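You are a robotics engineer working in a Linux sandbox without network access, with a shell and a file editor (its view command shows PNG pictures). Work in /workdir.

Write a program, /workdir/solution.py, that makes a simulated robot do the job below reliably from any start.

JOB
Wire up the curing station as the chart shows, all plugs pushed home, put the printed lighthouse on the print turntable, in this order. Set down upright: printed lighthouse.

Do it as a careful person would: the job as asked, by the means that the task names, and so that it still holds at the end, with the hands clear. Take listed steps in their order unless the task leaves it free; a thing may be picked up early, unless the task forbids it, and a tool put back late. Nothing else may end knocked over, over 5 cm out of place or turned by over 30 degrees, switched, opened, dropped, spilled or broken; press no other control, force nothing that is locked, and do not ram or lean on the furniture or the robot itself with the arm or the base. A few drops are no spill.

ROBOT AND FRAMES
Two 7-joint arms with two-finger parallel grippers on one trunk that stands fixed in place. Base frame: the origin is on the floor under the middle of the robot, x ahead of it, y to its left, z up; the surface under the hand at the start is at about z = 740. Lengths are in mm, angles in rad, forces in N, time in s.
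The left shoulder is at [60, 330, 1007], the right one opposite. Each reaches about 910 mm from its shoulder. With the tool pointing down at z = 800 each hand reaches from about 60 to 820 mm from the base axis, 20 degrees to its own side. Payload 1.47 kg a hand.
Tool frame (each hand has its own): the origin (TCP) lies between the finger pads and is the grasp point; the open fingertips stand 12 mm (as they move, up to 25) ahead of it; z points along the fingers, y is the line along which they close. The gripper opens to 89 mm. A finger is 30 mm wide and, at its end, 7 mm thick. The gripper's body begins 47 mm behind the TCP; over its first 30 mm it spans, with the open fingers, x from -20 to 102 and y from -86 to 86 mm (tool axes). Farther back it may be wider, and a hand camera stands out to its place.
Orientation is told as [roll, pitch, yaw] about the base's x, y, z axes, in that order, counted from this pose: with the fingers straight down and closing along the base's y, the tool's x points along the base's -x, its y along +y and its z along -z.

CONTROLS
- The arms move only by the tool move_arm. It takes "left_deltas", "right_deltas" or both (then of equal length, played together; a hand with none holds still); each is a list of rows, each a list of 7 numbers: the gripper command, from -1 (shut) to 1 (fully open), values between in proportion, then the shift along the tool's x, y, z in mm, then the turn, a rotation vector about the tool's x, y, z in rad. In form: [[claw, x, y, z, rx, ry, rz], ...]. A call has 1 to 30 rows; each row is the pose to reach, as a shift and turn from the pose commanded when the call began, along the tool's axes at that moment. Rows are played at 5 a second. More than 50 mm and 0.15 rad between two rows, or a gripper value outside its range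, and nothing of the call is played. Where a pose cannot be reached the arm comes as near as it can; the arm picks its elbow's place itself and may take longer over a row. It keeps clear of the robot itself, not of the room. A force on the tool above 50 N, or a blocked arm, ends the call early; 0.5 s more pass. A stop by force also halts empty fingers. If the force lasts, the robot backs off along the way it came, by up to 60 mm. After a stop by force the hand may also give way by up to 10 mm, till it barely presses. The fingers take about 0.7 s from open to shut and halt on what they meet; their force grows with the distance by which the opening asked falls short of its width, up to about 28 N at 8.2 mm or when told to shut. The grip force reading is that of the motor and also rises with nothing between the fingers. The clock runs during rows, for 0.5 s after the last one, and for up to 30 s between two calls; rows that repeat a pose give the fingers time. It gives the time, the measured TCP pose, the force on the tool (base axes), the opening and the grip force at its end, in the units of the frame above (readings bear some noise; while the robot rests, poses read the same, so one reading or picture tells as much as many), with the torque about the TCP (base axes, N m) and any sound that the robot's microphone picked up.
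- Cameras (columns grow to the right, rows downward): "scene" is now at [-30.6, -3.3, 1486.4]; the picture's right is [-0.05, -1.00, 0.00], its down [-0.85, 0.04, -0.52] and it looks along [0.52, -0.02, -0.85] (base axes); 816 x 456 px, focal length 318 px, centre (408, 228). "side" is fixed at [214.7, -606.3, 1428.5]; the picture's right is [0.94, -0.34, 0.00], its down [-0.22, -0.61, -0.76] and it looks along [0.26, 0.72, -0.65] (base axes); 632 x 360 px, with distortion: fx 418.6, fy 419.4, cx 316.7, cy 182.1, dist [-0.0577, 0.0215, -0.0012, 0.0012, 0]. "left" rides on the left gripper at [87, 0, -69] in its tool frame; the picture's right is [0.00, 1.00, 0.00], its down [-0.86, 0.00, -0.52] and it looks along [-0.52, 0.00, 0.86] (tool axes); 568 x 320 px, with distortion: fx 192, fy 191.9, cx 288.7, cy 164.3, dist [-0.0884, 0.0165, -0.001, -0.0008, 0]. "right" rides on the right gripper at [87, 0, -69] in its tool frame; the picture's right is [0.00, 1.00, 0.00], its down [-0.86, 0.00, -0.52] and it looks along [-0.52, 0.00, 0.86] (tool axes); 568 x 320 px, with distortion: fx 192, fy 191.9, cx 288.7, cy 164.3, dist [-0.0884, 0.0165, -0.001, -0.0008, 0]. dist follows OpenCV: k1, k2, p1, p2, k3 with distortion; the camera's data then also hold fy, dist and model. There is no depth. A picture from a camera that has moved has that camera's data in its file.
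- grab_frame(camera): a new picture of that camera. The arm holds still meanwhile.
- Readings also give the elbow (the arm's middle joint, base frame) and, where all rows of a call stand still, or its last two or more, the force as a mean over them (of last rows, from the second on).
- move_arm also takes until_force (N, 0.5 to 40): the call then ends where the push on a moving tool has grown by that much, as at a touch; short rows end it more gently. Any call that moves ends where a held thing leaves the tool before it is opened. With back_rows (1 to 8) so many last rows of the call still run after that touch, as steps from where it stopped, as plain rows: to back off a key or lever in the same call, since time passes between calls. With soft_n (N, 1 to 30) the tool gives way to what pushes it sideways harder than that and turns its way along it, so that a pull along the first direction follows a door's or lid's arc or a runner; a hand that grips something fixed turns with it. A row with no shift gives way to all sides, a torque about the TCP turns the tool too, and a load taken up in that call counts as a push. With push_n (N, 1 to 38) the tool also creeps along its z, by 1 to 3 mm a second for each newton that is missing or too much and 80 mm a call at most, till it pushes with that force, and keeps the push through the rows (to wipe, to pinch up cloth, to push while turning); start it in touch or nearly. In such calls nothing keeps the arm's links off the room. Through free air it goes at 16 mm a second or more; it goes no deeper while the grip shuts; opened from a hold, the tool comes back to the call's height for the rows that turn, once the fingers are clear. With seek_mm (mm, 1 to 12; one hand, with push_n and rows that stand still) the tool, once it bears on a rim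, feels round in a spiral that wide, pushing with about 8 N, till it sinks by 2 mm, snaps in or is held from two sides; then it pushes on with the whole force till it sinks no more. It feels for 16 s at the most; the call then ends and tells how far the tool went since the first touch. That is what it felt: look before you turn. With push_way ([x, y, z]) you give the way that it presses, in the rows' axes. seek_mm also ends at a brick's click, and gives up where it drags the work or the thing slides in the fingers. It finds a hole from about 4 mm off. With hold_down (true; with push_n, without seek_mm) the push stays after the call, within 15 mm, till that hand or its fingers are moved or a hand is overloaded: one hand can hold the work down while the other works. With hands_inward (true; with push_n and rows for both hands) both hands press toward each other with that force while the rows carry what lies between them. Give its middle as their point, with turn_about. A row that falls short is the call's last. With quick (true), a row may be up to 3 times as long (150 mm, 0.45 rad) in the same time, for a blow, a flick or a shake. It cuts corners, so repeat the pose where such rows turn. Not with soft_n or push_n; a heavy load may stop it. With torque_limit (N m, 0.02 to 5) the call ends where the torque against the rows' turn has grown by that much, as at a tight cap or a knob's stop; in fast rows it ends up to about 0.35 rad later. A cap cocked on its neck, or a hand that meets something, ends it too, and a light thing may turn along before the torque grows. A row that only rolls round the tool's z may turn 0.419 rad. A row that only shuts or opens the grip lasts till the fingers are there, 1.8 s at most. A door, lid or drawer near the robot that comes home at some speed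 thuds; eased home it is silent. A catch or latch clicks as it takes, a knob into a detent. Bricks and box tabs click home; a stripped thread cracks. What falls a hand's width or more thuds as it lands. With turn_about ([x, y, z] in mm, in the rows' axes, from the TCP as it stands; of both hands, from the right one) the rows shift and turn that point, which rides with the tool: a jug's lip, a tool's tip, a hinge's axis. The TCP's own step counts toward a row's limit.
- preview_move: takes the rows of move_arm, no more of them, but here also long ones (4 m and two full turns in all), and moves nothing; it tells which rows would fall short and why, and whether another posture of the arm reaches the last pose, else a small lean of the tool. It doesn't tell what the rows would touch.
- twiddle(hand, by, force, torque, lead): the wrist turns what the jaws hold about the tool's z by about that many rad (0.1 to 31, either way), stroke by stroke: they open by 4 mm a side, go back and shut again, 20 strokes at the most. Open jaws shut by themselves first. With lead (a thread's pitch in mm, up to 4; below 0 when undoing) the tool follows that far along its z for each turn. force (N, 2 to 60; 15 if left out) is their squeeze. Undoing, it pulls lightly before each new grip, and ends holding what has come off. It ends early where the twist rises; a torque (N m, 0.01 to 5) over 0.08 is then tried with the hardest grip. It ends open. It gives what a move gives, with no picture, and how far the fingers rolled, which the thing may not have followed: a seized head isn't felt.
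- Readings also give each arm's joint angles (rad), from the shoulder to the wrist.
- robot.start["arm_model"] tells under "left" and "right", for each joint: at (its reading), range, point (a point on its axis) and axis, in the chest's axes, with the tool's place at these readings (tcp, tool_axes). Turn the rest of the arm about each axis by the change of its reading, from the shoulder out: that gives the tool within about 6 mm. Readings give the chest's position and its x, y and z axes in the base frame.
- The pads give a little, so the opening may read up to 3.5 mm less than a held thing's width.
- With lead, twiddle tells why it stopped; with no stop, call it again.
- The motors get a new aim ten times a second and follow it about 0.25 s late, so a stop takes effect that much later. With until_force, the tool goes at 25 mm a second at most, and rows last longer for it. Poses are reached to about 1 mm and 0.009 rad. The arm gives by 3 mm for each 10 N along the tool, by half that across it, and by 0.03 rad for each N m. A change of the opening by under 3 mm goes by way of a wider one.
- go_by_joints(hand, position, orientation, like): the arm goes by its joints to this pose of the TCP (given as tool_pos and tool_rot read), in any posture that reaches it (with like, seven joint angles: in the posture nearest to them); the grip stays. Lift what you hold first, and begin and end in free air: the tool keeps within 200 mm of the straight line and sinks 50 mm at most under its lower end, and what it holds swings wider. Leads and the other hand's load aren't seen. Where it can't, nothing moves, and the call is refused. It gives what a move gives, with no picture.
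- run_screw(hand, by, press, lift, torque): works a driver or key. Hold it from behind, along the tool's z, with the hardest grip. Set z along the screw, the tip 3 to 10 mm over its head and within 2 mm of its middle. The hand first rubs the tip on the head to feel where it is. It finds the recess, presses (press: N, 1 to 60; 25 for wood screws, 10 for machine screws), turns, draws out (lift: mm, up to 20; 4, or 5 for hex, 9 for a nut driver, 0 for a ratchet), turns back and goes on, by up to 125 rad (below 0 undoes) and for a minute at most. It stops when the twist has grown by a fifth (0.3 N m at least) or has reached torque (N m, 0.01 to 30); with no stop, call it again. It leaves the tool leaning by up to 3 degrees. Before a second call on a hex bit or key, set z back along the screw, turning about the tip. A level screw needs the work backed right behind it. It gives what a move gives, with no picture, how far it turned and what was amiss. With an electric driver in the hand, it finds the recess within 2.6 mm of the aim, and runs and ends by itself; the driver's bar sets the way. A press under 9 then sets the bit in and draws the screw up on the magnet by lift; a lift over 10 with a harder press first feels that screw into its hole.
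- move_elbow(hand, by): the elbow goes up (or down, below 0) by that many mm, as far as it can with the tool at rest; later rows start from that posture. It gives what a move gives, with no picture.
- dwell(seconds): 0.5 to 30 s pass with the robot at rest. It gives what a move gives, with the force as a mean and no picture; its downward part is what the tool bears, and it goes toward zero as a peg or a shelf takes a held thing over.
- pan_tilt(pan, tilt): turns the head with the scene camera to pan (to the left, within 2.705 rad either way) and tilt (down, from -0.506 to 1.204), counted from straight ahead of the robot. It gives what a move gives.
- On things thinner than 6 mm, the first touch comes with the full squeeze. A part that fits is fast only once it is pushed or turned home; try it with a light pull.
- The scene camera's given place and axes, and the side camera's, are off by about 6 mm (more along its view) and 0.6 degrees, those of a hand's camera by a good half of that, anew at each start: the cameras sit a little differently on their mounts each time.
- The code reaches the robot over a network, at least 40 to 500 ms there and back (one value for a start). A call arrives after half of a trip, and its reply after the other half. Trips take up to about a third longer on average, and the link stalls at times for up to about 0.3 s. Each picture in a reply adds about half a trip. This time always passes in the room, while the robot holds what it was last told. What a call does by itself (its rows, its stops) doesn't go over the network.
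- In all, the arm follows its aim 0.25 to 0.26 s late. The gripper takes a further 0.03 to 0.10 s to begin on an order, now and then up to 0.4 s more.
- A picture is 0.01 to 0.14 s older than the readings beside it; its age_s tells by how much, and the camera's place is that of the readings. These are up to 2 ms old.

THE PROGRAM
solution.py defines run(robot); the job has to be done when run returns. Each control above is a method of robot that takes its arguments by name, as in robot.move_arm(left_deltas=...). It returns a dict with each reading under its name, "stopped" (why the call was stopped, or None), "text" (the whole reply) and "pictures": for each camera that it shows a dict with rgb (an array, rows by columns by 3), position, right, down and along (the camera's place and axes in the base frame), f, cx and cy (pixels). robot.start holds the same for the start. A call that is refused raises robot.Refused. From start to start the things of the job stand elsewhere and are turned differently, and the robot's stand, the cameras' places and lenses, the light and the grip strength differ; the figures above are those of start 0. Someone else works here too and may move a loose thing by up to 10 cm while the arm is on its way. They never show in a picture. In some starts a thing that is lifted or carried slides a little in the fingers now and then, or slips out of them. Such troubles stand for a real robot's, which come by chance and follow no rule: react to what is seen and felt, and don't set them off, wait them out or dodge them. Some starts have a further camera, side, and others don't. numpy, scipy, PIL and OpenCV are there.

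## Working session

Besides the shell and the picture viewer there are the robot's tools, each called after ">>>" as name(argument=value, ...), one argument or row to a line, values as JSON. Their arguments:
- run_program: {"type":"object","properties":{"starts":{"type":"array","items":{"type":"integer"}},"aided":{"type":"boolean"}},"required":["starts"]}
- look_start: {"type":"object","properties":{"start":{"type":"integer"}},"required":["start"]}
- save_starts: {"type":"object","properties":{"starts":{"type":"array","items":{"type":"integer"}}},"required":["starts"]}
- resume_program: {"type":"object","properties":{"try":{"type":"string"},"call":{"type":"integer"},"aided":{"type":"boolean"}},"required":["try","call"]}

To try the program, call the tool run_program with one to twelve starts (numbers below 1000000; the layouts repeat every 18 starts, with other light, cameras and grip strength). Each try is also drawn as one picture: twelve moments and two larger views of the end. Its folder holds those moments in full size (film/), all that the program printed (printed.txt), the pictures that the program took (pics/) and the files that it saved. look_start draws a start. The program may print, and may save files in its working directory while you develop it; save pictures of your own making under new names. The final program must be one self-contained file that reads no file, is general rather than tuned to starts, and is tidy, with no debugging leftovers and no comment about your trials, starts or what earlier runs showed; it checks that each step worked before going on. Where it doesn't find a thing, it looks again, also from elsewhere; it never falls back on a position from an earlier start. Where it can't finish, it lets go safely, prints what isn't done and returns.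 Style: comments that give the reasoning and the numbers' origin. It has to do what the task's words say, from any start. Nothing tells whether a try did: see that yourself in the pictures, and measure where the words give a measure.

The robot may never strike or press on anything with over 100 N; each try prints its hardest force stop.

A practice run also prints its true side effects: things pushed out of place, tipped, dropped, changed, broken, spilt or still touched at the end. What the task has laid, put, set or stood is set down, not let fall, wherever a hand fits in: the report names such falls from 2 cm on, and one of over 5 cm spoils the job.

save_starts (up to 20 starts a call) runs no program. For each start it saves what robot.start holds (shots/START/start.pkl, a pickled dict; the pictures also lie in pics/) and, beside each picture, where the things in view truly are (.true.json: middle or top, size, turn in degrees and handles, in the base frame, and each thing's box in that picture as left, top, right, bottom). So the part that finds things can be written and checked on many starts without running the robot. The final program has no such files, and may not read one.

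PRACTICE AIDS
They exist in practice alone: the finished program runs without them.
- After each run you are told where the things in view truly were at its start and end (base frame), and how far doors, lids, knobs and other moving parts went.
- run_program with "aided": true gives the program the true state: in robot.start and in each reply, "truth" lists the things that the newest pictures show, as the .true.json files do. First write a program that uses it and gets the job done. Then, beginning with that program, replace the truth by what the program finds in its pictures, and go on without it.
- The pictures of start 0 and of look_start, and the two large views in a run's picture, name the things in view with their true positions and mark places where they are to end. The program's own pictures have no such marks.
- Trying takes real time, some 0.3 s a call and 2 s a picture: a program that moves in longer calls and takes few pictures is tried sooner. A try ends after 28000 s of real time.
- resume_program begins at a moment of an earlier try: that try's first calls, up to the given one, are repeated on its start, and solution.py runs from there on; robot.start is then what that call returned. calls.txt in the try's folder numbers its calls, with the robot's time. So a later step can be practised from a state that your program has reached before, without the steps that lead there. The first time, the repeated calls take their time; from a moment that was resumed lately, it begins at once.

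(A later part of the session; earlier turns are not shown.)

```bash
cd /workdir; ls; wc -l src/*.py; cat src/g_arms.py
```

```text
ba0.py
ba1.py
brief.py
build.py
dev.py
devtail.py
e1.py
fit.py
fit2.py
geo.py
ins.py
ins2.py
land.py
lay.py
lib0.py
lib1.py
mont.py
obs.pkl
old
pics
rs.py
runs
seats.py
sh.py
shots
solution.py
src
start0
surveys.pkl
t.py
t2.py
top.py
tp.py
tr.py
v
  100 src/a_head.py
  107 src/b_view.py
  130 src/c_station.py
  106 src/d_shapes.py
   93 src/e_bench.py
  201 src/e_survey.py
  123 src/f_grasp.py
  163 src/g_arms.py
  196 src/h_plan.py
  433 src/i_job.py
  205 src/j_tower.py
 1857 total
# ---------------------------------------------------------------- the arms
TRAVEL_Z = 140.0            # TCP height at which the fingers pass over everything on the bench


class Arms:
    """Moves the hands through grip frames given in the station's frame."""
    # Joint angles of either arm: elbow up, with all joints far from their ends; and the upper arm
    # leaning forward, from where the shoulder does not wind up to its end as the arm stretches.
    POSTURE, FORWARD = [1.2, -0.5, -0.6, 2.1, -0.3, 1.5, -2.45], [0.3, 0.45, 0.6, 1.6, -0.3, 1.1, -1.9]

    def __init__(self, robot):
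        self.robot, self.reading = robot, robot.start
        self.station = {hand: Frame() for hand in HANDS}
        self.mount = {hand: np.zeros(6) for hand in HANDS}
        self.opening = {hand: self.gap(hand) for hand in HANDS}
        self.heard = ''

    def grip(self, hand):
        return self.station[hand].relate(Frame(self.reading[f'{hand}_tool_pos'], euler(*self.reading[f'{hand}_tool_rot'])))

    def gap(self, hand):
        return self.reading[f'{hand}_finger_gap']

    def look(self, hand):
        return View(self.robot.grab_frame(camera=hand)['pictures'][hand], self.station[hand], self.mount[hand])

    @property
    def shoulders(self):
        return {hand: flat(self.station[hand].inner([60.0, 330.0 * SIDE[hand], 0.0])) for hand in HANDS}

    def stretch(self, hand, places):
        """The level distance from the shoulder; the arm reaches about 725 mm with the tool down."""
        return np.abs(flat(np.array(places)) - self.shoulders[hand])

    def parked(self, hand):
        """High beside the robot: out of the other arm's way and of the scene camera's sight."""
        return self.station[hand].relate(Frame([330.0, 400.0 * SIDE[hand], 1050.0]))

    def rise(self, hand):
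        """The way straight up to the height of travel."""
        here = self.grip(hand)
        return [at_height(here, TRAVEL_Z)] if here.place[2] < TRAVEL_Z - 10 else []

    def alone(self, hand, way):
        """The ways of both hands: one rises and goes its way, the other gets out of it."""
        other = HANDS[1 - HANDS.index(hand)]
        return {hand: self.rise(hand) + list(way), other: self.rise(other) + [self.parked(other)]}

    def _between(self, hand, way, step, turn):
        """Frames from the present one along the way, at most step and turn apart."""
        def coordinates(frame):
            roll, pitch, yaw = Rotation.from_matrix(frame.axes).as_euler('xyz')
            # The wrist turns far outward but little inward, so yaw is counted accordingly.
            return np.array([*frame.place, roll, pitch, SIDE[hand] * (wrap(SIDE[hand] * yaw - 1.3) + 1.3)])

        corners = [coordinates(frame) for frame in [self.grip(hand)] + list(way)]
        frames = []
        for start, end in zip(corners, corners[1:]):
            count = int(max(norm(end[:3] - start[:3]) / step, np.abs(end[3:] - start[3:]).sum() / turn)) + 1
            frames += [Frame(at[:3], euler(*at[3:])) for at in np.linspace(start, end, count + 1)[1:]]
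        return frames

    def _rows(self, hand, start, frames):
        claw = float(np.clip(self.opening[hand] / 44.5 - 1, -1, 1))
        steps = [start.relate(frame) for frame in frames]
        return [[claw, *(TOOL_DOWN @ step.place).tolist(),
                 *(TOOL_DOWN @ Rotation.from_matrix(step.axes).as_rotvec()).tolist()] for step in steps]

    def _paths(self, ways, step, turn):
        paths = {hand: self._between(hand, way, step, turn) for hand, way in ways.items()}
        length = max(map(len, paths.values()))
        return {hand: path + path[-1:] * (length - len(path)) for hand, path in paths.items()}

    def _play(self, starts, paths, **options):
        """One call of move_arm; returns why it was stopped, if it was."""
        try:
            self.reading = self.robot.move_arm(**options, **{
                f'{hand}_deltas': self._rows(hand, starts[hand], path) for hand, path in paths.items()})
        except self.robot.Refused as refusal:
            raise Trouble(f'a move was refused ({refusal})')
        self.heard += self.reading.get('heard') or ''
        dbg_move(self, paths, options)  #dbg
        return self.reading['stopped']

    def reaches(self, ways):
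        for step in (30.0, 60.0, 120.0, 400.0):     # the finest rows that fit into one call
            paths = self._paths(ways, step, step / 300)
            if max(map(len, paths.values())) <= 30:
                break
        try:
            reply = self.robot.preview_move(**{f'{hand}_deltas': self._rows(hand, self.grip(hand), path[:30])
                                               for hand, path in paths.items()})
        except self.robot.Refused:
            return False
        dbg('   preview', {k: v for k, v in reply.items() if 'short' in k} or reply['text'][:60])  #dbg
        return not any('fall short' in key for key in reply)

    def move_both(self, ways, step=45.0, **options):
        """Plays the ways; tells whether the touch that until_force asks for ended them."""
        paths = self._paths(ways, step, 0.13)
        if step > 10.0:         # after quick rows the arm needs one more to settle
            paths = {hand: path + path[-1:] for hand, path in paths.items()}
        starts = {hand: self.grip(hand) for hand in ways}
        while any(paths.values()):
            stopped = self._play(starts, {hand: path[:30] for hand, path in paths.items()}, **options)
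            if stopped and 'as much as was asked' in stopped:
                return True
            if stopped:
                raise Trouble(stopped)
            starts = {hand: path[:30][-1] for hand, path in paths.items()}
            paths = {hand: path[30:] for hand, path in paths.items()}
        if any(norm(self.grip(hand).place - way[-1].place) > 12.0 for hand, way in ways.items()):
            raise Trouble('an arm fell short of its goal')
        return False

    def move(self, hand, *way, step=45.0, **options):
        return self.move_both({hand: way}, step, **options)

    def move_alone(self, hand, *way):
        self.move_both(self.alone(hand, way))

    def set_fingers(self, hand, opening):
        self.opening[hand] = opening
        self.move(hand, self.grip(hand), step=1.0)

    def take_posture(self, hand, joints, place):
        """Goes by the joints to a place in the base frame, from up high: the tool may sink by 50 mm."""
        for frame in (at_height(self.grip(hand), 300.0), self.parked(hand)):
            with contextlib.suppress(Trouble):
                self.move(hand, frame)
        if self.grip(hand).place[2] > 250.0:
            with contextlib.suppress(self.robot.Refused):
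                self.reading = self.robot.go_by_joints(hand=hand, position=place, orientation=[0.0, 0.0, 0.0], like=joints)
                dbg('   POSTURE', hand, self.reading[f'{hand}_joint angles'], self.reading['stopped'])  #dbg

    def make_ready(self, hand):
        """The hand rises; it shuts with its next move, when no cable is left between the fingers."""
        if self.rise(hand):
            self.move(hand, *self.rise(hand))
        self.opening[hand] = 0.0
        # Where two of its axes line up, the arm may slip into a posture in which it reaches little.
        if np.abs(np.subtract(self.reading[f'{hand}_joint angles'], self.POSTURE))[:5].max() > 2.0:
            self.take_posture(hand, self.POSTURE, self.station[hand].outer(self.parked(hand).place).tolist())

    def stretch_out(self, hand):
        """Readies one arm for its longest reach."""
        self.move_alone(hand, self.parked(hand))
        self.take_posture(hand, self.FORWARD, [400.0, -80.0 * SIDE[hand], 1020.0])

    def seek(self, hand):
        """Feels for a hole ahead and pushes into it; the caller judges by the outcome."""
        here = self.grip(hand)
        self._play({hand: here}, {hand: [here]}, push_n=20.0, seek_mm=5.0, push_way=(TOOL_DOWN @ here.axes[0]).tolist())

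    def press(self, hand, force):
        """Pushes the held plug ahead with this force, and takes away the side loads that would jam it."""
        for _ in range(5):
            excess = self.reading[f'{hand}_wrist_force'] @ self.station[hand].axes + force * AHEAD
            if np.abs(excess).max() < 1.5:
                return
            self.move(hand, shifted(self.grip(hand), excess / [2.6, 4.0, 4.0]), step=10.0)      # it gives 1 mm for 2.2 N
```

```bash
cd /workdir; cat src/j_tower.py
```

```text
# ---------------------------------------------------------------- the lighthouse
# One haul: the hand, its grip where the lighthouse is, and its grip where the lighthouse then stands.
Haul = namedtuple('Haul', 'hand grip end')


class Lighthouse:
    GALLERY = 41.0          # up its axis: the widest part over the base, 26 mm across
    OPENING = 48.0
    ASIDE = 360.0           # no lead gets farther left than this
    MIDDLE = (-235.0, 30.0)     # behind the plugged-in leads, and in easy reach of both arms
    # TCP x and y of the views of the bench, its left part first, and of the turntable.
    VANTAGES = ((-175, 280), (-175, 40), (-175, -220), (-60, -100), (-230, 380), (-100, 300), (-230, -40), (-100, -300))

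    def __init__(self, arms):
        self.arms = arms
        self.vantages = list(self.VANTAGES)
        self.failed = []        # hauls

    def in_the_way(self, views):
        """Whether it is where a lead or a hand could sweep it over."""
        tower = find_tower(views)
        return tower is not None and tower.place[1] < self.ASIDE

    def find(self):
        """Looks along the bench; returns the lighthouse's frame and the view that shows it."""
        for x, y in self.vantages:
            hand = 'left' if y > 0 else 'right'
            self.arms.make_ready(hand)
            self.arms.move_alone(hand, grip_frame([x, y, 185.0]))
            view = self.arms.look(hand)
            tower = find_tower([view])
            dbg_truth(self.arms, 'lighthouse')  #dbg
            if tower is not None:
                return tower, view
        raise Trouble('the lighthouse is not in sight')

    @staticmethod
    def bare_spot(view, x, y):
        """The place near x, y with the most room around it."""
        points = bench_level(0.0)
        room = np.minimum(room_on_bench([view]), 60.0) * (points[..., 0] < -120.0)
        score = room - np.linalg.norm((points - [x, y, 0.0]) * [0.25, 0.8, 0], axis=2)
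        return points[np.unravel_index(score.argmax(), score.shape)]

    def bearing(self, hand, place, lean):
        """The yaw for a grip; a hand that leans away from its shoulder reaches farther."""
        return np.angle(flat(place) - self.arms.shoulders[hand]) if lean > 0.2 else 0.0

    def takings(self, hand, tower):
        """Grips round the gallery, the easiest first, each with the lean at which it is set down."""
        gallery = tower.outer([self.GALLERY, 0.0, 0.0])
        if stands(tower):
            return [(grip_frame(gallery + 4.0 * UP, self.bearing(hand, gallery, lean) + SIDE[hand] * turn, lean), lean)
                    for turn in (0.0, 0.7, -0.5, 1.4) for lean in (LEAN, 0.3, 0.5)]
        # Lying, it is taken from the side of its roof and swung up to within 15 degrees.  From there it
        # rights itself, since it tips only beyond 35.  Where there is no room for that, it is first moved lying.
        found = []
        for turn, lean, after in ((0.0, -0.8, 0.6), (np.pi, 0.5, -0.9), (0.0, LAMP_LEAN, LAMP_LEAN), (np.pi, LEAN, LEAN)):
            # The lowest part of the leaning fingertips goes under the gallery.
            offset = [FINGER_HALF_WIDTH * np.clip(lean / 0.7, -1, 1), 0, FINGER_LENGTH, 0, 0, 0]
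            found.append((at_height(grip_frame(gallery, tower.yaw + turn, lean).nudged(offset), DEEP + tip_drop(lean)), after))
        return found

    def hauls(self, hand, tower, goal):
        for grip, lean in self.takings(hand, tower):
            if self.arms.stretch(hand, [tower.place, goal]).max() < 730.0 + 247.0 * np.sin(lean) or lean < 0:
                for turn in (0.0, 0.5) if lean > 0 else (1.3, 2.0):
                    end = grip_frame(np.zeros(3), self.bearing(hand, goal, lean) + SIDE[hand] * turn, lean)
                    after = end.carry(grip.relate(tower))
                    yield Haul(hand, grip, shifted(end, goal - after.place + TOWER_RADIUS * np.cos(after.rise) * UP))

    @staticmethod
    def way(start, end):
        """From one grip to just over the other.  It keeps low, so that a fall would be a short one."""
        def leaving(grip):
            if grip.place[0] < -110.0:      # only cables lie here
                return [at_height(grip, max(grip.place[2] + 22.0, 67.0))]
            high = at_height(grip, max(grip.place[2] + 20.0, 105.0))
            return [high, shifted(high, min(-60.0 - high.place[0], 0.0) * AHEAD), Frame([-150.0, grip.place[1], 80.0], grip.axes)]

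        return leaving(start) + leaving(end)[::-1]

    def plan(self, tower, goal, hands):
        """A haul that is in reach, if there is one; one that has failed before or leaves it lying comes last."""
        def drawbacks(haul):
            failures = sum(old.hand == haul.hand and norm(old.grip.axes - haul.grip.axes) < 0.5 for old in self.failed)
            return failures + 1.5 * (not stands(haul.end.carry(haul.grip.relate(tower))))

        hands = sorted(hands, key=lambda hand: self.arms.stretch(hand, tower.place))
        for haul in sorted((haul for hand in hands for haul in self.hauls(hand, tower, goal)), key=drawbacks):
            hand, grip, end = haul
            way = [raised(grip, 90.0), grip, *self.way(grip, end), raised(end, -10.0)]
            if clears_station(grip) and clears_station(end) and self.arms.reaches(self.arms.alone(hand, way)):
                return haul
        return None

    def descend(self, hand, grip):
        self.arms.move(hand, at_height(grip, self.arms.grip(hand).place[2]), grip, step=5.0, until_force=3.0)
        if norm(self.arms.grip(hand).place - grip.place) > 4.5:
            raise Trouble('the hand met something beside the lighthouse')

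    def pick(self, hand, tower, grip):
        """Closes the fingers round the gallery and returns the lighthouse's frame in the grip."""
        arms, held = self.arms, grip.relate(tower)
        arms.opening[hand] = self.OPENING
        arms.move_alone(hand, at_height(grip, max(TRAVEL_Z, grip.place[2] + 55.0)))
        self.descend(hand, raised(grip, 55.0))
        for _ in range(2):      # a picture from above, and one with the fingers round it
            view = arms.look(hand)
            now = fit_tower(view, tower)
            dbg('   tower', now, round(likeness([view], 'purple', TOWER, now), 2)); dbg_truth(self.arms, 'lighthouse')  #dbg
            if likeness([view], 'purple', TOWER, now) < 0.6 or norm(now.place - tower.place) > 15.0:
                raise Trouble('the lighthouse is no longer where it was')
            tower = now
            self.descend(hand, grip_for(tower, held))
        arms.set_fingers(hand, 0.0)
        if not 17.0 < arms.gap(hand) < 31.0:
            raise Trouble('the fingers did not close on the lighthouse')
        return held

    def check_hold(self, hand, held):
        """A lighthouse that has slid or swung in the fingers shows its base out of place."""
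        view, expected = self.arms.look(hand), self.arms.grip(hand).carry(held)
        now = fit_shape([view], 'purple', TOWER, expected, (10, 0, 0, 0, 0, 0), (14.0, 4.0))
        dbg('   tower in hand', expected.relate(now), round(likeness([view], 'purple', TOWER, now), 2)); dbg_truth(self.arms, 'lighthouse', hand)  #dbg
        if likeness([view], 'purple', TOWER, now) < 0.55 or norm(now.place - expected.place) > 12.0:
            raise Trouble('the lighthouse has shifted in the fingers')

    def let_go(self, hand):
        """Lowers what is held until it touches, opens, and draws the hand up."""
        arms, here = self.arms, self.arms.grip(hand)
        try:
            if arms.opening[hand] == 0.0 and arms.gap(hand) > 10.0:
                arms.move(hand, at_height(here, FINGER_LENGTH), step=2.0, until_force=2.5)
        finally:
            arms.set_fingers(hand, self.OPENING)
            arms.move(hand, raised(arms.grip(hand), 55.0), step=15.0)

    def carry(self, tower, goal, haul):
        """Takes the lighthouse, sets it down by touch and makes sure that it stands at the goal."""
        arms, (hand, grip, end) = self.arms, haul
        dbg('HAUL', hand, grip, end)  #dbg
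        self.failed.append(haul)
        try:
            held = self.pick(hand, tower, grip)
            grip = arms.grip(hand)
            try:
                arms.move(hand, *self.way(grip, end), step=18.0)
                if goal is TURNTABLE:
                    self.check_hold(hand, held)
            except Trouble:
                if arms.gap(hand) > 10.0:       # it is not let go over plugs or boxes, but where it came from
                    arms.move(hand, *self.way(raised(arms.grip(hand), -20.0), grip), step=18.0)
                raise
        finally:
            self.let_go(hand)
        self.vantages.sort(key=lambda place: norm(goal[:2] + [40.0, 0.0] - place))
        view = arms.look(hand)
        now = fit_tower(view, Frame(goal, UPRIGHT))
        dbg('   tower set', now, round(likeness([view], 'purple', TOWER, now), 2)); dbg_truth(self.arms, 'lighthouse')  #dbg
        if likeness([view], 'purple', TOWER, now) < 0.7 or norm(now.place - goal) > 14.0:
            raise Trouble('the lighthouse does not stand where it was set down')
        self.failed.pop()

    def bring(self, onto_turntable):
        """Stands the lighthouse on the turntable, or else aside, where no lead can sweep it over."""
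        for _ in range(10 if onto_turntable else 4):
            try:
                tower, view = self.find()
                if stands(tower) and (norm(tower.place - TURNTABLE) < 14.0 if onto_turntable else tower.place[1] > self.ASIDE):
                    return
                haul = None
                if stands(tower) and onto_turntable:        # the turntable is on the right arm's side
                    self.arms.stretch_out('right')
                    goal = TURNTABLE
                    haul = self.plan(tower, goal, ['right'])
                elif stands(tower):
                    goal = self.bare_spot(view, -200.0, self.ASIDE + 28.0)
                    haul = self.plan(tower, goal, HANDS)
                if haul:
                    return self.carry(tower, goal, haul)
                # It has to be stood up first, or to change hands by way of the bench.
                goal = self.bare_spot(view, *self.MIDDLE)
                haul = self.plan(tower, goal, HANDS)
                if haul:
                    self.carry(tower, goal, haul)
            except SETBACKS as trouble:
                print(f'Trying anew: {trouble}.')
        raise Trouble('the lighthouse could not be moved')


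# ---------------------------------------------------------------- the whole
def run(robot):
    arms, wiring = Arms(robot), None
    try:
        wiring, lighthouse = Wiring(arms, get_bearings(arms)), Lighthouse(arms)
        wiring.run(lighthouse)
        lighthouse.bring(onto_turntable=True)
        print('Done: all plugs are home, and the lighthouse stands on the turntable.')
    except SETBACKS as trouble:
        undone = wiring.missing() if wiring else ['the wiring']
        print(f'Giving up: {trouble}. Not done: {", ".join(undone + ["the lighthouse"])}.')
    for hand in HANDS:
        with contextlib.suppress(Trouble):
            arms.move(hand, *arms.rise(hand), arms.parked(hand))
```

```bash
cd /workdir; cat src/i_job.py
```

```text
# ---------------------------------------------------------------- the job
HOVER = 55.0                # over the grip: the camera then has 1.3 px to the mm on the plug
# TCP x, y (to the hand's own side), z, yaw (outward) and lean of the views of the sockets.
CALIBRATION_POSES = ((-150, 150, 140, -0.4, 0.5), (-70, 120, 98, 0.35, 0.1),
                     (-110, -20, 160, -0.2, 0.0), (-90, 60, 98, 0.0, 0.35))
# From the first pose both hand cameras together see the bench from its edge to the sockets.
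SURVEY_POSES = ((-200, 120, 175, 0.0, 0.0), (-235, 200, 210, 0.0, 0.0), (-140, 160, 150, 0.0, 0.0))


def mirrored(hand, x, y, z, yaw, lean):
    return grip_frame([x, SIDE[hand] * y, z], SIDE[hand] * yaw, lean)


def get_bearings(arms):
    """Finds the station for each arm and returns the two sockets of each lead, left one first."""
    for pan, tilt in ((0.0, 0.95), (0.0, 0.75), (0.3, 0.9), (-0.3, 0.9)):
        try:
            arms.move_both({hand: arms.rise(hand) + [arms.parked(hand)] for hand in HANDS})
            arms.robot.pan_tilt(pan=pan, tilt=tilt)
            scene = View(arms.robot.grab_frame(camera='scene')['pictures']['scene'])
            station = find_station(scene)
            rows = read_chart(scene)
            views = {hand: [] for hand in HANDS}
            for hand in HANDS:
                arms.station[hand] = station
                arms.make_ready(hand)
                for pose in CALIBRATION_POSES:
                    arms.move_alone(hand, mirrored(hand, *pose))
                    views[hand].append(arms.look(hand))
                    if len(views[hand]) == 1:
                        arms.station[hand] = shift_station(views[hand][0], station)
                station, arms.mount[hand] = calibrate(views[hand], arms.station[hand])
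                arms.station[hand] = station
                arms.move(hand, mirrored(hand, -175, 260, 175, 0.0, 0.0))
                dbg(hand, station, arms.mount[hand].round(3))  #dbg
            devices = ring_colours(views['left'] + views['right'])
            return {colour: sorted((port, devices[colour]), reverse=True) for colour, port in zip(rows, PORT_Y)}
        except SETBACKS as trouble:
            print(f'Looking again: {trouble}.')
    raise Trouble('the station and its chart could not be made out')


# How a move is made: the plug as it lies, the hand, and whether that takes it with the pin towards the camera.
Step = namedtuple('Step', 'cost move plug hand backwards grasp')


def frame_of(plug):
    """A planned plug's frame: on the bench, or just before its socket."""
    if plug.seated:
        return seat(plug.place.imag, Wiring.PIN_DEPTH + 28.0)
    return level_frame(plug.place.real, plug.place.imag, PLUG_HALF_WIDTH, plug.yaw)


def lean_for(plug):
    return lean_at(plug.place.imag) if plug.seated else LEAN


class Wiring:
    ROUNDS = 36             # a dozen moves, and room for new tries at each
    PIN_DEPTH = PIN_TIP - PLUG_HALF_LENGTH - 1.0
    LOW, HIGH = 62.0, 200.0     # a carried plug: just over the seated ones, and with its whole cable in the air
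    TOP = 500.0             # a lifted plug: the other one then dangles over everything
    SPAN = 280.0            # from plug to plug; beyond that the cable begins to pull
    TENSION = 4.0           # N; a lead that slides freely needs far less

    def __init__(self, arms, sockets):
        self.arms, self.sockets = arms, sockets
        self.colours = {y: colour for colour, ys in sockets.items() for y in ys}
        self.filled, self.pushed_again = set(), set()       # sockets
        self.tries = []         # the steps that have been begun
        self.shifts = Counter()     # how often each lead has been moved without being plugged in

    def missing(self):
        return [f'the {colour} lead\'s {"timer" if y in PORT_Y else "device"} end'
                for y, colour in self.colours.items() if y not in self.filled]

    def run(self, lighthouse):
        looks = stowings = 0
        for _ in range(self.ROUNDS):
            try:
                survey = self.survey(SURVEY_POSES[looks % len(SURVEY_POSES)])
                if not self.missing():
                    if self.check_seats():
                        return
                elif stowings < 4 and lighthouse.in_the_way(survey.views):
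                    stowings += 1
                    lighthouse.bring(onto_turntable=False)
                elif len(survey.courses) < len(LEADS) and looks < len(SURVEY_POSES) - 1:
                    looks += 1          # a plug is hidden; if it is from everywhere, the others may uncover it
                else:
                    looks += 1
                    planner = Planner(survey, self.arms.shoulders, self.shifts)
                    step = self.choose(survey, planner)
                    looks = 0
                    self.take_step(step, survey, planner)
            except SETBACKS as trouble:
                print(f'Trying anew: {trouble}.')
                self.let_go()
        raise Trouble('the wiring does not come right')

    def survey(self, pose):
        arms = self.arms
        for hand in sorted(HANDS, key=lambda hand: SIDE[hand] * arms.grip(hand).place[1]):
            arms.make_ready(hand)                       # shut fingers hide the least
            arms.move(hand, mirrored(hand, *pose))      # first the hand that is nearer the other's side
        if max(map(arms.gap, HANDS)) > 2.0:
            raise Trouble('a lead hangs in the fingers')
        survey = Survey([arms.look(hand) for hand in HANDS], self.sockets)
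        dbg_survey(self.arms, survey)  #dbg
        self.filled = survey.filled
        return survey

    # ------------------------------------------------------------ which plug next
    def choose(self, survey, planner):
        """The first step of the best plan that an arm can make."""
        arms, limits = self.arms, {}        # from which stretch on a kind of move has proved out of reach

        @functools.lru_cache(None)
        def surroundings(colour, end):
            return Surroundings(survey.views, colour, survey.plugs[colour][end])

        @functools.lru_cache(None)
        def takings(colour, end, lean):
            """The ways of taking a plug: cost, hand, backwards, grasp."""
            plug, found = survey.plugs[colour][end], []
            # A plug that still lies where it was reached for is better taken in another way, or later.
            failed = [(old.hand, old.backwards) for old in self.tries
                      if old.move.colour == colour and norm(old.plug.place - plug.place) < 25.0]
            for backwards in (False, True):
                grasp = surroundings(colour, end).grasp(lean, backwards)
                for hand in HANDS:
                    cost = grasp.cost + inward(hand, grasp.grip.yaw) + 4.0 * backwards
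                    found.append((cost + len(failed) + 2.0 * failed.count((hand, backwards)), hand, backwards, grasp))
            dbg('   option', colour, end, lean, 'grasp', round(found[0][3].cost, 2), 'tries', failed)  #dbg
            return found

        def stretch_for(hand, move):
            ends = [survey.plugs[move.colour][move.end].place, frame_of(move.goal).place]
            # High over the landing, the arm has about 90 mm less reach.
            return max(*arms.stretch(hand, ends), 90.0 + abs(move.landing.place - arms.shoulders[hand]) if move.landing else 0.0)

        def kind(hand, backwards, move):
            return hand, backwards, move.colour, move.end, move.goal.seated, bool(move.landing)

        def best_step(move):
            plug, steps = survey.plugs[move.colour][move.end], []
            for cost, hand, backwards, grasp in takings(move.colour, move.end, lean_for(move.goal)):
                stretch = stretch_for(hand, move)
                cost += inward(hand, wrap(move.goal.yaw + np.pi * backwards))
                if backwards and move.goal.seated or stretch > limits.get(kind(hand, backwards, move), np.inf):
                    cost = np.inf
                steps.append(Step(cost + stretch / 5000 + 6.0 * ramp(stretch, 700, 900), move, plug, hand, backwards, grasp))
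            return min(steps, key=lambda step: step.cost)

        for _ in range(12):
            moves = planner.plan(lambda move: best_step(move).cost)
            if not moves:
                break
            step = best_step(moves[0])
            grip = step.grasp.grip
            way = [at_height(grip, TRAVEL_Z), step.grasp.entry, grip]
            goal = seat(step.move.goal.place.imag, -3.0) if step.move.goal.seated else frame_of(step.move.goal)
            onward = [grip_for(frame, grip.relate(step.plug)) for frame in self.flight(survey, step.move, step.plug) + [goal]]
            if clears_station(onward[-2]) and arms.reaches(arms.alone(step.hand, way + onward)):
                return step
            stretch = stretch_for(step.hand, step.move) - 20.0 if arms.reaches(arms.alone(step.hand, way)) else 0.0
            limits[kind(step.hand, step.backwards, step.move)] = stretch
        raise Trouble('no plug can be taken as things are seen from here')

    def flight(self, survey, move, start):
        """The frames through which a plug is carried, up to just before or over its goal.

        Raised and drawn back, it peels its cable off the bench and lets it down anew, on top of all
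        else.  But a cable that stays under another would lift that, so then the plug is kept low.
        """
        other, goal = flat(survey.plugs[move.colour][1 - move.end].place), frame_of(move.goal)
        covered = survey.covered_at(move.colour)
        peeled = bool(move.landing) or not covered.size

        def aloft(frame, other):
            z = self.HIGH if peeled else self.LOW
            back = min(0.35 * z * peeled, max(frame.place[0] + 240.0, 0.0))
            frame = level_frame(frame.place[0] - back, frame.place[1], z, frame.yaw)
            room = np.sqrt(max(self.SPAN ** 2 - abs(flat(frame.place) - other) ** 2, 0.0))
            return at_height(frame, np.clip(room, self.LOW, z))

        def dangling(place, z):
            """Nose up, for a longer reach; the cable then comes down about 40 mm behind the plug."""
            return Frame([np.clip(place.real + 40.0, -280.0, -55.0), place.imag, z], euler(0.0, -0.4 * ramp(z, 200.0, 400.0), 0.0))

        frames = [aloft(start, other)]
        if move.landing:
            # Pulled up from where it lies under others, a cable slides through without dragging them along.
            over = flat(along(survey.courses[move.colour], covered)).mean() if covered.size else other
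            # The other plug touches down 35 mm ahead and topples the way that the cable is then laid.
            course = foretold(move.end, move.goal, move.landing).course[::2 * move.end - 1]
            other, pin = course[1], course[1] + 1.4 * (course[0] - course[2])
            frames += [dangling(over, 300.0), dangling(over, self.TOP), dangling(pin, self.TOP),
                       dangling(pin, 425.0), dangling(course[8], 340.0), dangling(course[15], 250.0)]
        # Turning near the boxes would swing the hand against them.
        last = shifted(goal, -20.0 * AHEAD) if move.goal.seated else goal
        return frames + [aloft(last, other)] + ([raised(last, 20.0), goal] if move.goal.seated else [raised(goal, 22.0)])

    # ------------------------------------------------------------ one plug
    def take_step(self, step, survey, planner):
        arms, move, hand = self.arms, step.move, step.hand
        dbg_step(step, planner, survey)  #dbg
        self.tries.append(step)
        self.shifts[move.colour] += not move.goal.seated
        plug, views = self.sight_plug(step, survey)
        grasp = Surroundings(views, move.colour, plug).grasp(lean_for(move.goal), step.backwards)
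        if not np.isfinite(grasp.cost):
            raise Trouble(f'the {move.colour} plug lies too near the boxes')
        dbg('   grasp', round(grasp.cost, 2), grasp.opening, plug.relate(grasp.entry), 'covered', grasp.covered)  #dbg
        held = self.pick_plug(hand, move.colour, plug, grasp)
        flight = [grip_for(frame, held) for frame in self.flight(survey, move, plug)]
        if arms.move(hand, *flight, step=25.0, until_force=self.TENSION):
            print(f'The {move.colour} lead is caught.')
            self.lay_down(hand, grasp.grip)
        elif not move.goal.seated:
            self.lay_down(hand, grip_for(frame_of(move.goal), held))
        elif not self.plug_in(hand, held, move.goal.place.imag):
            self.lay_down(hand, grip_for(frame_of(planner.spot_instead(move)), held))

    def sight_plug(self, step, survey):
        """Brings the hand over the plug; returns the plug's frame as seen from near, and the views."""
        arms, hand, colour = self.arms, step.hand, step.move.colour
        arms.opening[hand] = PLUG_OPENING
        hover = raised(step.grasp.grip, HOVER)
        arms.move_alone(hand, at_height(hover, TRAVEL_Z), hover)
        near = [arms.look(hand)]
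        plug = fit_shape(near, colour, PLUG, step.plug, (6, 6, 0, 0, 0, 0.2), (9.0, 3.5))
        if likeness(near, colour, PLUG, plug) < 0.66 or norm(plug.place - step.plug.place) > 9.0:
            raise Trouble(f'the {colour} plug is no longer where it was')

        def lies_flat():
            return plug.place[2] < PLUG_HALF_WIDTH + 1.3 and abs(plug.rise) < 0.06

        plug = fit_shape(survey.views + near, colour, PLUG, plug, (3, 3, 3, 0, 0.1, 0.1), (3.5,))
        dbg('   3 views', plug); dbg_truth(self.arms, colour)  #dbg
        if not lies_flat():
            # It may rest on a cable; a second near view, from the side, tells its height and tilt.
            sides = [raised(shifted(hover, way * 70.0 * hover.axes[:, 1]), 10.0) for way in (-1, 1)]
            for side in sorted(sides, key=lambda frame: frame.place[0] + 0.3 * arms.stretch(hand, frame.place)):
                if clears_station(side) and arms.reaches({hand: [side]}):
                    arms.move(hand, side)
                    near.append(arms.look(hand))
                    arms.move(hand, hover)
                    plug = fit_shape(near, colour, PLUG, plug, (3, 3, 3, 0, 0.1, 0.1), (3.5,))
                    dbg('   2 near views', plug)  #dbg
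                    break
        if lies_flat():
            level = level_frame(*plug.place[:2], PLUG_HALF_WIDTH, plug.yaw)
            plug = fit_shape(near, colour, PLUG, level, (3, 3, 0, 0, 0, 0.1), (3.5,))
        if any(norm(plug.place - seat(y).place) < 8.0 for y in self.filled):
            raise Trouble(f'that {colour} plug is in its socket already')
        return plug, survey.views + near

    def pick_plug(self, hand, colour, plug, grasp):
        """Takes the plug off the bench and returns its frame in the grip."""
        arms, grip = self.arms, grasp.grip
        arms.opening[hand] = grasp.opening
        arms.move(hand, at_height(grasp.entry, arms.grip(hand).place[2]), raised(grasp.entry, 24.0), step=15.0)
        if arms.move(hand, grasp.entry, step=4.0, until_force=4.0):
            if arms.grip(hand).place[2] > grasp.entry.place[2] + 5.0:
                raise Trouble(f'the fingers met something over the {colour} plug')
            # They stand on a cable; a little higher they let it lie and still reach the plug.
            grip = at_height(grip, arms.grip(hand).place[2] + 1.0)
            arms.move(hand, at_height(grasp.entry, grip.place[2]), step=4.0)
        if norm((grip.place - grasp.entry.place)[:2]) > 3.0:
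            arms.move(hand, grip, step=4.0, until_force=6.0)

        # The plug may have been nudged on the way, so the last word is that of a new picture.
        for corrections in range(3):
            view, here = arms.look(hand), arms.grip(hand)
            now = fit_shape([view], colour, PLUG, plug, (6, 4, 0, 0, 0, 0.2))
            wanted = at_height(now.carry(plug.relate(grip)), here.place[2])
            miss = here.relate(wanted)
            dbg('   before closing', now, round(likeness([view], colour, PLUG, now), 2), 'miss', miss)  #dbg
            if likeness([view], colour, PLUG, now) < 0.6 or abs(miss.place[1]) > 7.0 or abs(miss.yaw) > 0.5:
                raise Trouble(f'the {colour} plug is not between the fingers')
            if abs(miss.place[0]) < 2.5:
                break
            if corrections == 2:
                raise Trouble(f'the {colour} plug gives way before the fingers')
            arms.move(hand, wanted, step=4.0, until_force=6.0)
        # The body is 14 mm wide.  A first closing to just that finds a stray cable without crushing it.
        for opening in (13.0, 0.0):
            arms.set_fingers(hand, opening)
            if not 12.5 < arms.gap(hand) < 14.8:
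                raise Trouble(f'the fingers did not close on the {colour} plug alone')

        # Closing centres the plug and turns it into line; its place along the fingers stays.
        here = arms.grip(hand)
        held = here.relate(now)
        held = Frame(held.place * [1, 0, 1], euler(0.0, -held.rise, np.pi * (held.axes[0, 0] < 0)))
        way = [raised(here, 4.0)]
        if grasp.covered:       # the nose is drawn out from under the cable before it is lifted
            way.append(shifted(way[0], -35.0 * heading(here.yaw)))
        arms.move(hand, *way, raised(way[-1], 20.0), step=12.0)
        return held

    def plug_in(self, hand, held, y):
        """Pushes the plug that is held before its socket home; False if it is still in the hand."""
        arms, colour = self.arms, self.colours[y]
        if arms.gap(hand) < 11.0:
            raise Trouble(f'the {colour} plug slipped out of the fingers')
        view, here = arms.look(hand), arms.grip(hand)
        now = fit_shape([view], colour, PLUG, here.carry(held), (4, 0.5, 0, 0, 0, 0))
        dbg('   in hand', held, 'slip', here.carry(held).relate(now), round(likeness([view], colour, PLUG, now), 2)); dbg_truth(self.arms, colour, hand)  #dbg
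        if likeness([view], colour, PLUG, now) < 0.6 or norm(here.carry(held).place - now.place) > 5.0:
            print(f'The {colour} plug has shifted in the fingers.')
            return False
        held = here.relate(now)

        def out():
            """How far the plug is out of home, if it has kept its place in the fingers."""
            return seat(y).place[0] - arms.grip(hand).outer(held.place)[0]

        arms.heard = ''
        if not arms.move(hand, grip_for(seat(y, self.PIN_DEPTH + 5.0), held), step=5.0, until_force=8.0):
            # Firm enough for the catch, but a pin that meets the rim does not shift the plug in the grip.
            arms.move(hand, grip_for(seat(y, self.PIN_DEPTH + 2.0), held), grip_for(seat(y, -9.0), held),
                      step=2.0, until_force=15.0)
            if 'snap' not in arms.heard:
                dbg('   SEEK from', round(out(), 1))  #dbg
                arms.press(hand, 2.0)
                arms.seek(hand)
            self.press_home(hand)
        snapped, left_out = 'snap' in arms.heard, out()
        dbg('   home', snapped, 'depth', round(left_out, 1))  #dbg
        if not snapped and left_out > 4.0:
            print(f'The {colour} plug did not go in.')
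            arms.move(hand, shifted(arms.grip(hand), -45.0 * AHEAD), step=8.0)
            return False
        self.release(hand, PLUG_OPENING)
        if not snapped or left_out > 2.5:
            self.push_again(y)
        return True

    def press_home(self, hand):
        """The catch has 2 mm of play.  A light push is left, or the hand would spring ahead as it opens."""
        self.arms.press(hand, 11.0)
        self.arms.press(hand, 3.0)

    def release(self, hand, opening):
        self.arms.set_fingers(hand, opening)
        self.arms.move(hand, raised(self.arms.grip(hand), 45.0), step=20.0)

    def drop_off(self, hand):
        """Lets go on the bench.  The cable turns a freed plug, which then jams between narrow fingers."""
        arms, low = self.arms, self.arms.grip(hand)
        for opening in (45.0, 70.0):
            self.release(hand, opening)
            arms.set_fingers(hand, 9.0)
            if arms.gap(hand) < 11.0:
                return
            arms.move(hand, low, step=5.0, until_force=3.0)
        self.release(hand, 70.0)

    def lay_down(self, hand, grip):
        arms = self.arms
        here = arms.grip(hand)
        if norm((here.place - grip.place)[:2]) > 10.0:
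            z = max(here.place[2], grip.place[2] + self.LOW)
            arms.move(hand, at_height(here, z), at_height(grip, z), raised(grip, 22.0), step=20.0)
        arms.move(hand, raised(grip, -3.0), step=4.0, until_force=3.0)
        self.drop_off(hand)

    def let_go(self):
        """After a setback: lays a plug that is still held on the bench and lifts the hands."""
        arms = self.arms
        for hand in HANDS:
            here = arms.grip(hand)
            try:
                if arms.opening[hand] == 0.0 and arms.gap(hand) > 2.0 and here.place[2] > 45.0:
                    clear = shifted(here, min(-90.0 - here.place[0], 0.0) * AHEAD)
                    arms.move(hand, clear, step=10.0)
                    arms.move(hand, at_height(clear, tip_drop(here.rise) + DEEP), step=5.0, until_force=3.0)
                    self.drop_off(hand)
                elif here.place[2] < 45.0 and here.place[0] < -50.0:
                    self.drop_off(hand)
                elif here.place[2] < 85.0:
                    self.release(hand, PLUG_OPENING)
            except Trouble as trouble:
                print(f'While letting go: {trouble}.')

    # ------------------------------------------------------------ are they home?
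    def view_of_socket(self, y):
        arms = self.arms
        hand = min(HANDS, key=lambda hand: arms.stretch(hand, ring_at(y)))
        arms.make_ready(hand)
        arms.move_alone(hand, *(grip_frame([-50.0, y, z], 0.0, LEAN) for z in (TRAVEL_Z, 105.0)))
        return hand, arms.look(hand)

    def standing_out(self, view, y):
        """How far the view shows a plug out of home."""
        colour = self.colours[y]
        plug = fit_shape([view], colour, PLUG, seat(y), (4, 1, 0, 0, 0, 0.05))
        dbg('   seat', colour, y, 'out', round(seat(y).place[0] - plug.place[0], 2), plug, round(likeness([view], colour, PLUG, plug), 2))  #dbg
        if likeness([view], colour, PLUG, plug) < 0.5:
            raise Trouble(f'the {colour} plug is not in its socket')
        return seat(y).place[0] - plug.place[0]

    def push_again(self, y):
        arms, colour = self.arms, self.colours[y]
        hand, view = self.view_of_socket(y)
        grip = plug_grip(seat(y, min(self.standing_out(view, y), 6.0) + 1.0), lean_at(y))
        print(f'Pushing the {colour} plug home again.')
        arms.opening[hand] = PLUG_OPENING
        arms.move(hand, at_height(grip, arms.grip(hand).place[2]), raised(grip, 26.0), step=20.0)
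        if arms.move(hand, grip, step=4.0, until_force=4.0):
            raise Trouble(f'the fingers met something beside the {colour} plug')
        arms.set_fingers(hand, 0.0)
        arms.move(hand, shifted(grip, 20.0 * AHEAD), step=2.0, until_force=20.0)
        self.press_home(hand)
        self.release(hand, PLUG_OPENING)
        self.pushed_again.add(y)

    def check_seats(self):
        """Looks at every plug from near, since a pull on a cable can draw one out; True if all were home."""
        doubtful = []
        for ys in np.reshape(sorted(self.colours, reverse=True), (-1, 2)):
            _, view = self.view_of_socket(ys.mean())
            dbg_truth(self.arms)  #dbg
            # A small gap that a firm push has not taken away is an error of the picture.
            # Before a device's ring, which has its colour, a plug seems about 1 mm farther out.
            doubtful += [y for y in ys if self.standing_out(view, y) > (3.0 if y in self.pushed_again else 1.1) + 0.8 * (y in DEVICE_Y)]
        for y in doubtful:
            self.push_again(y)
        return not doubtful
```

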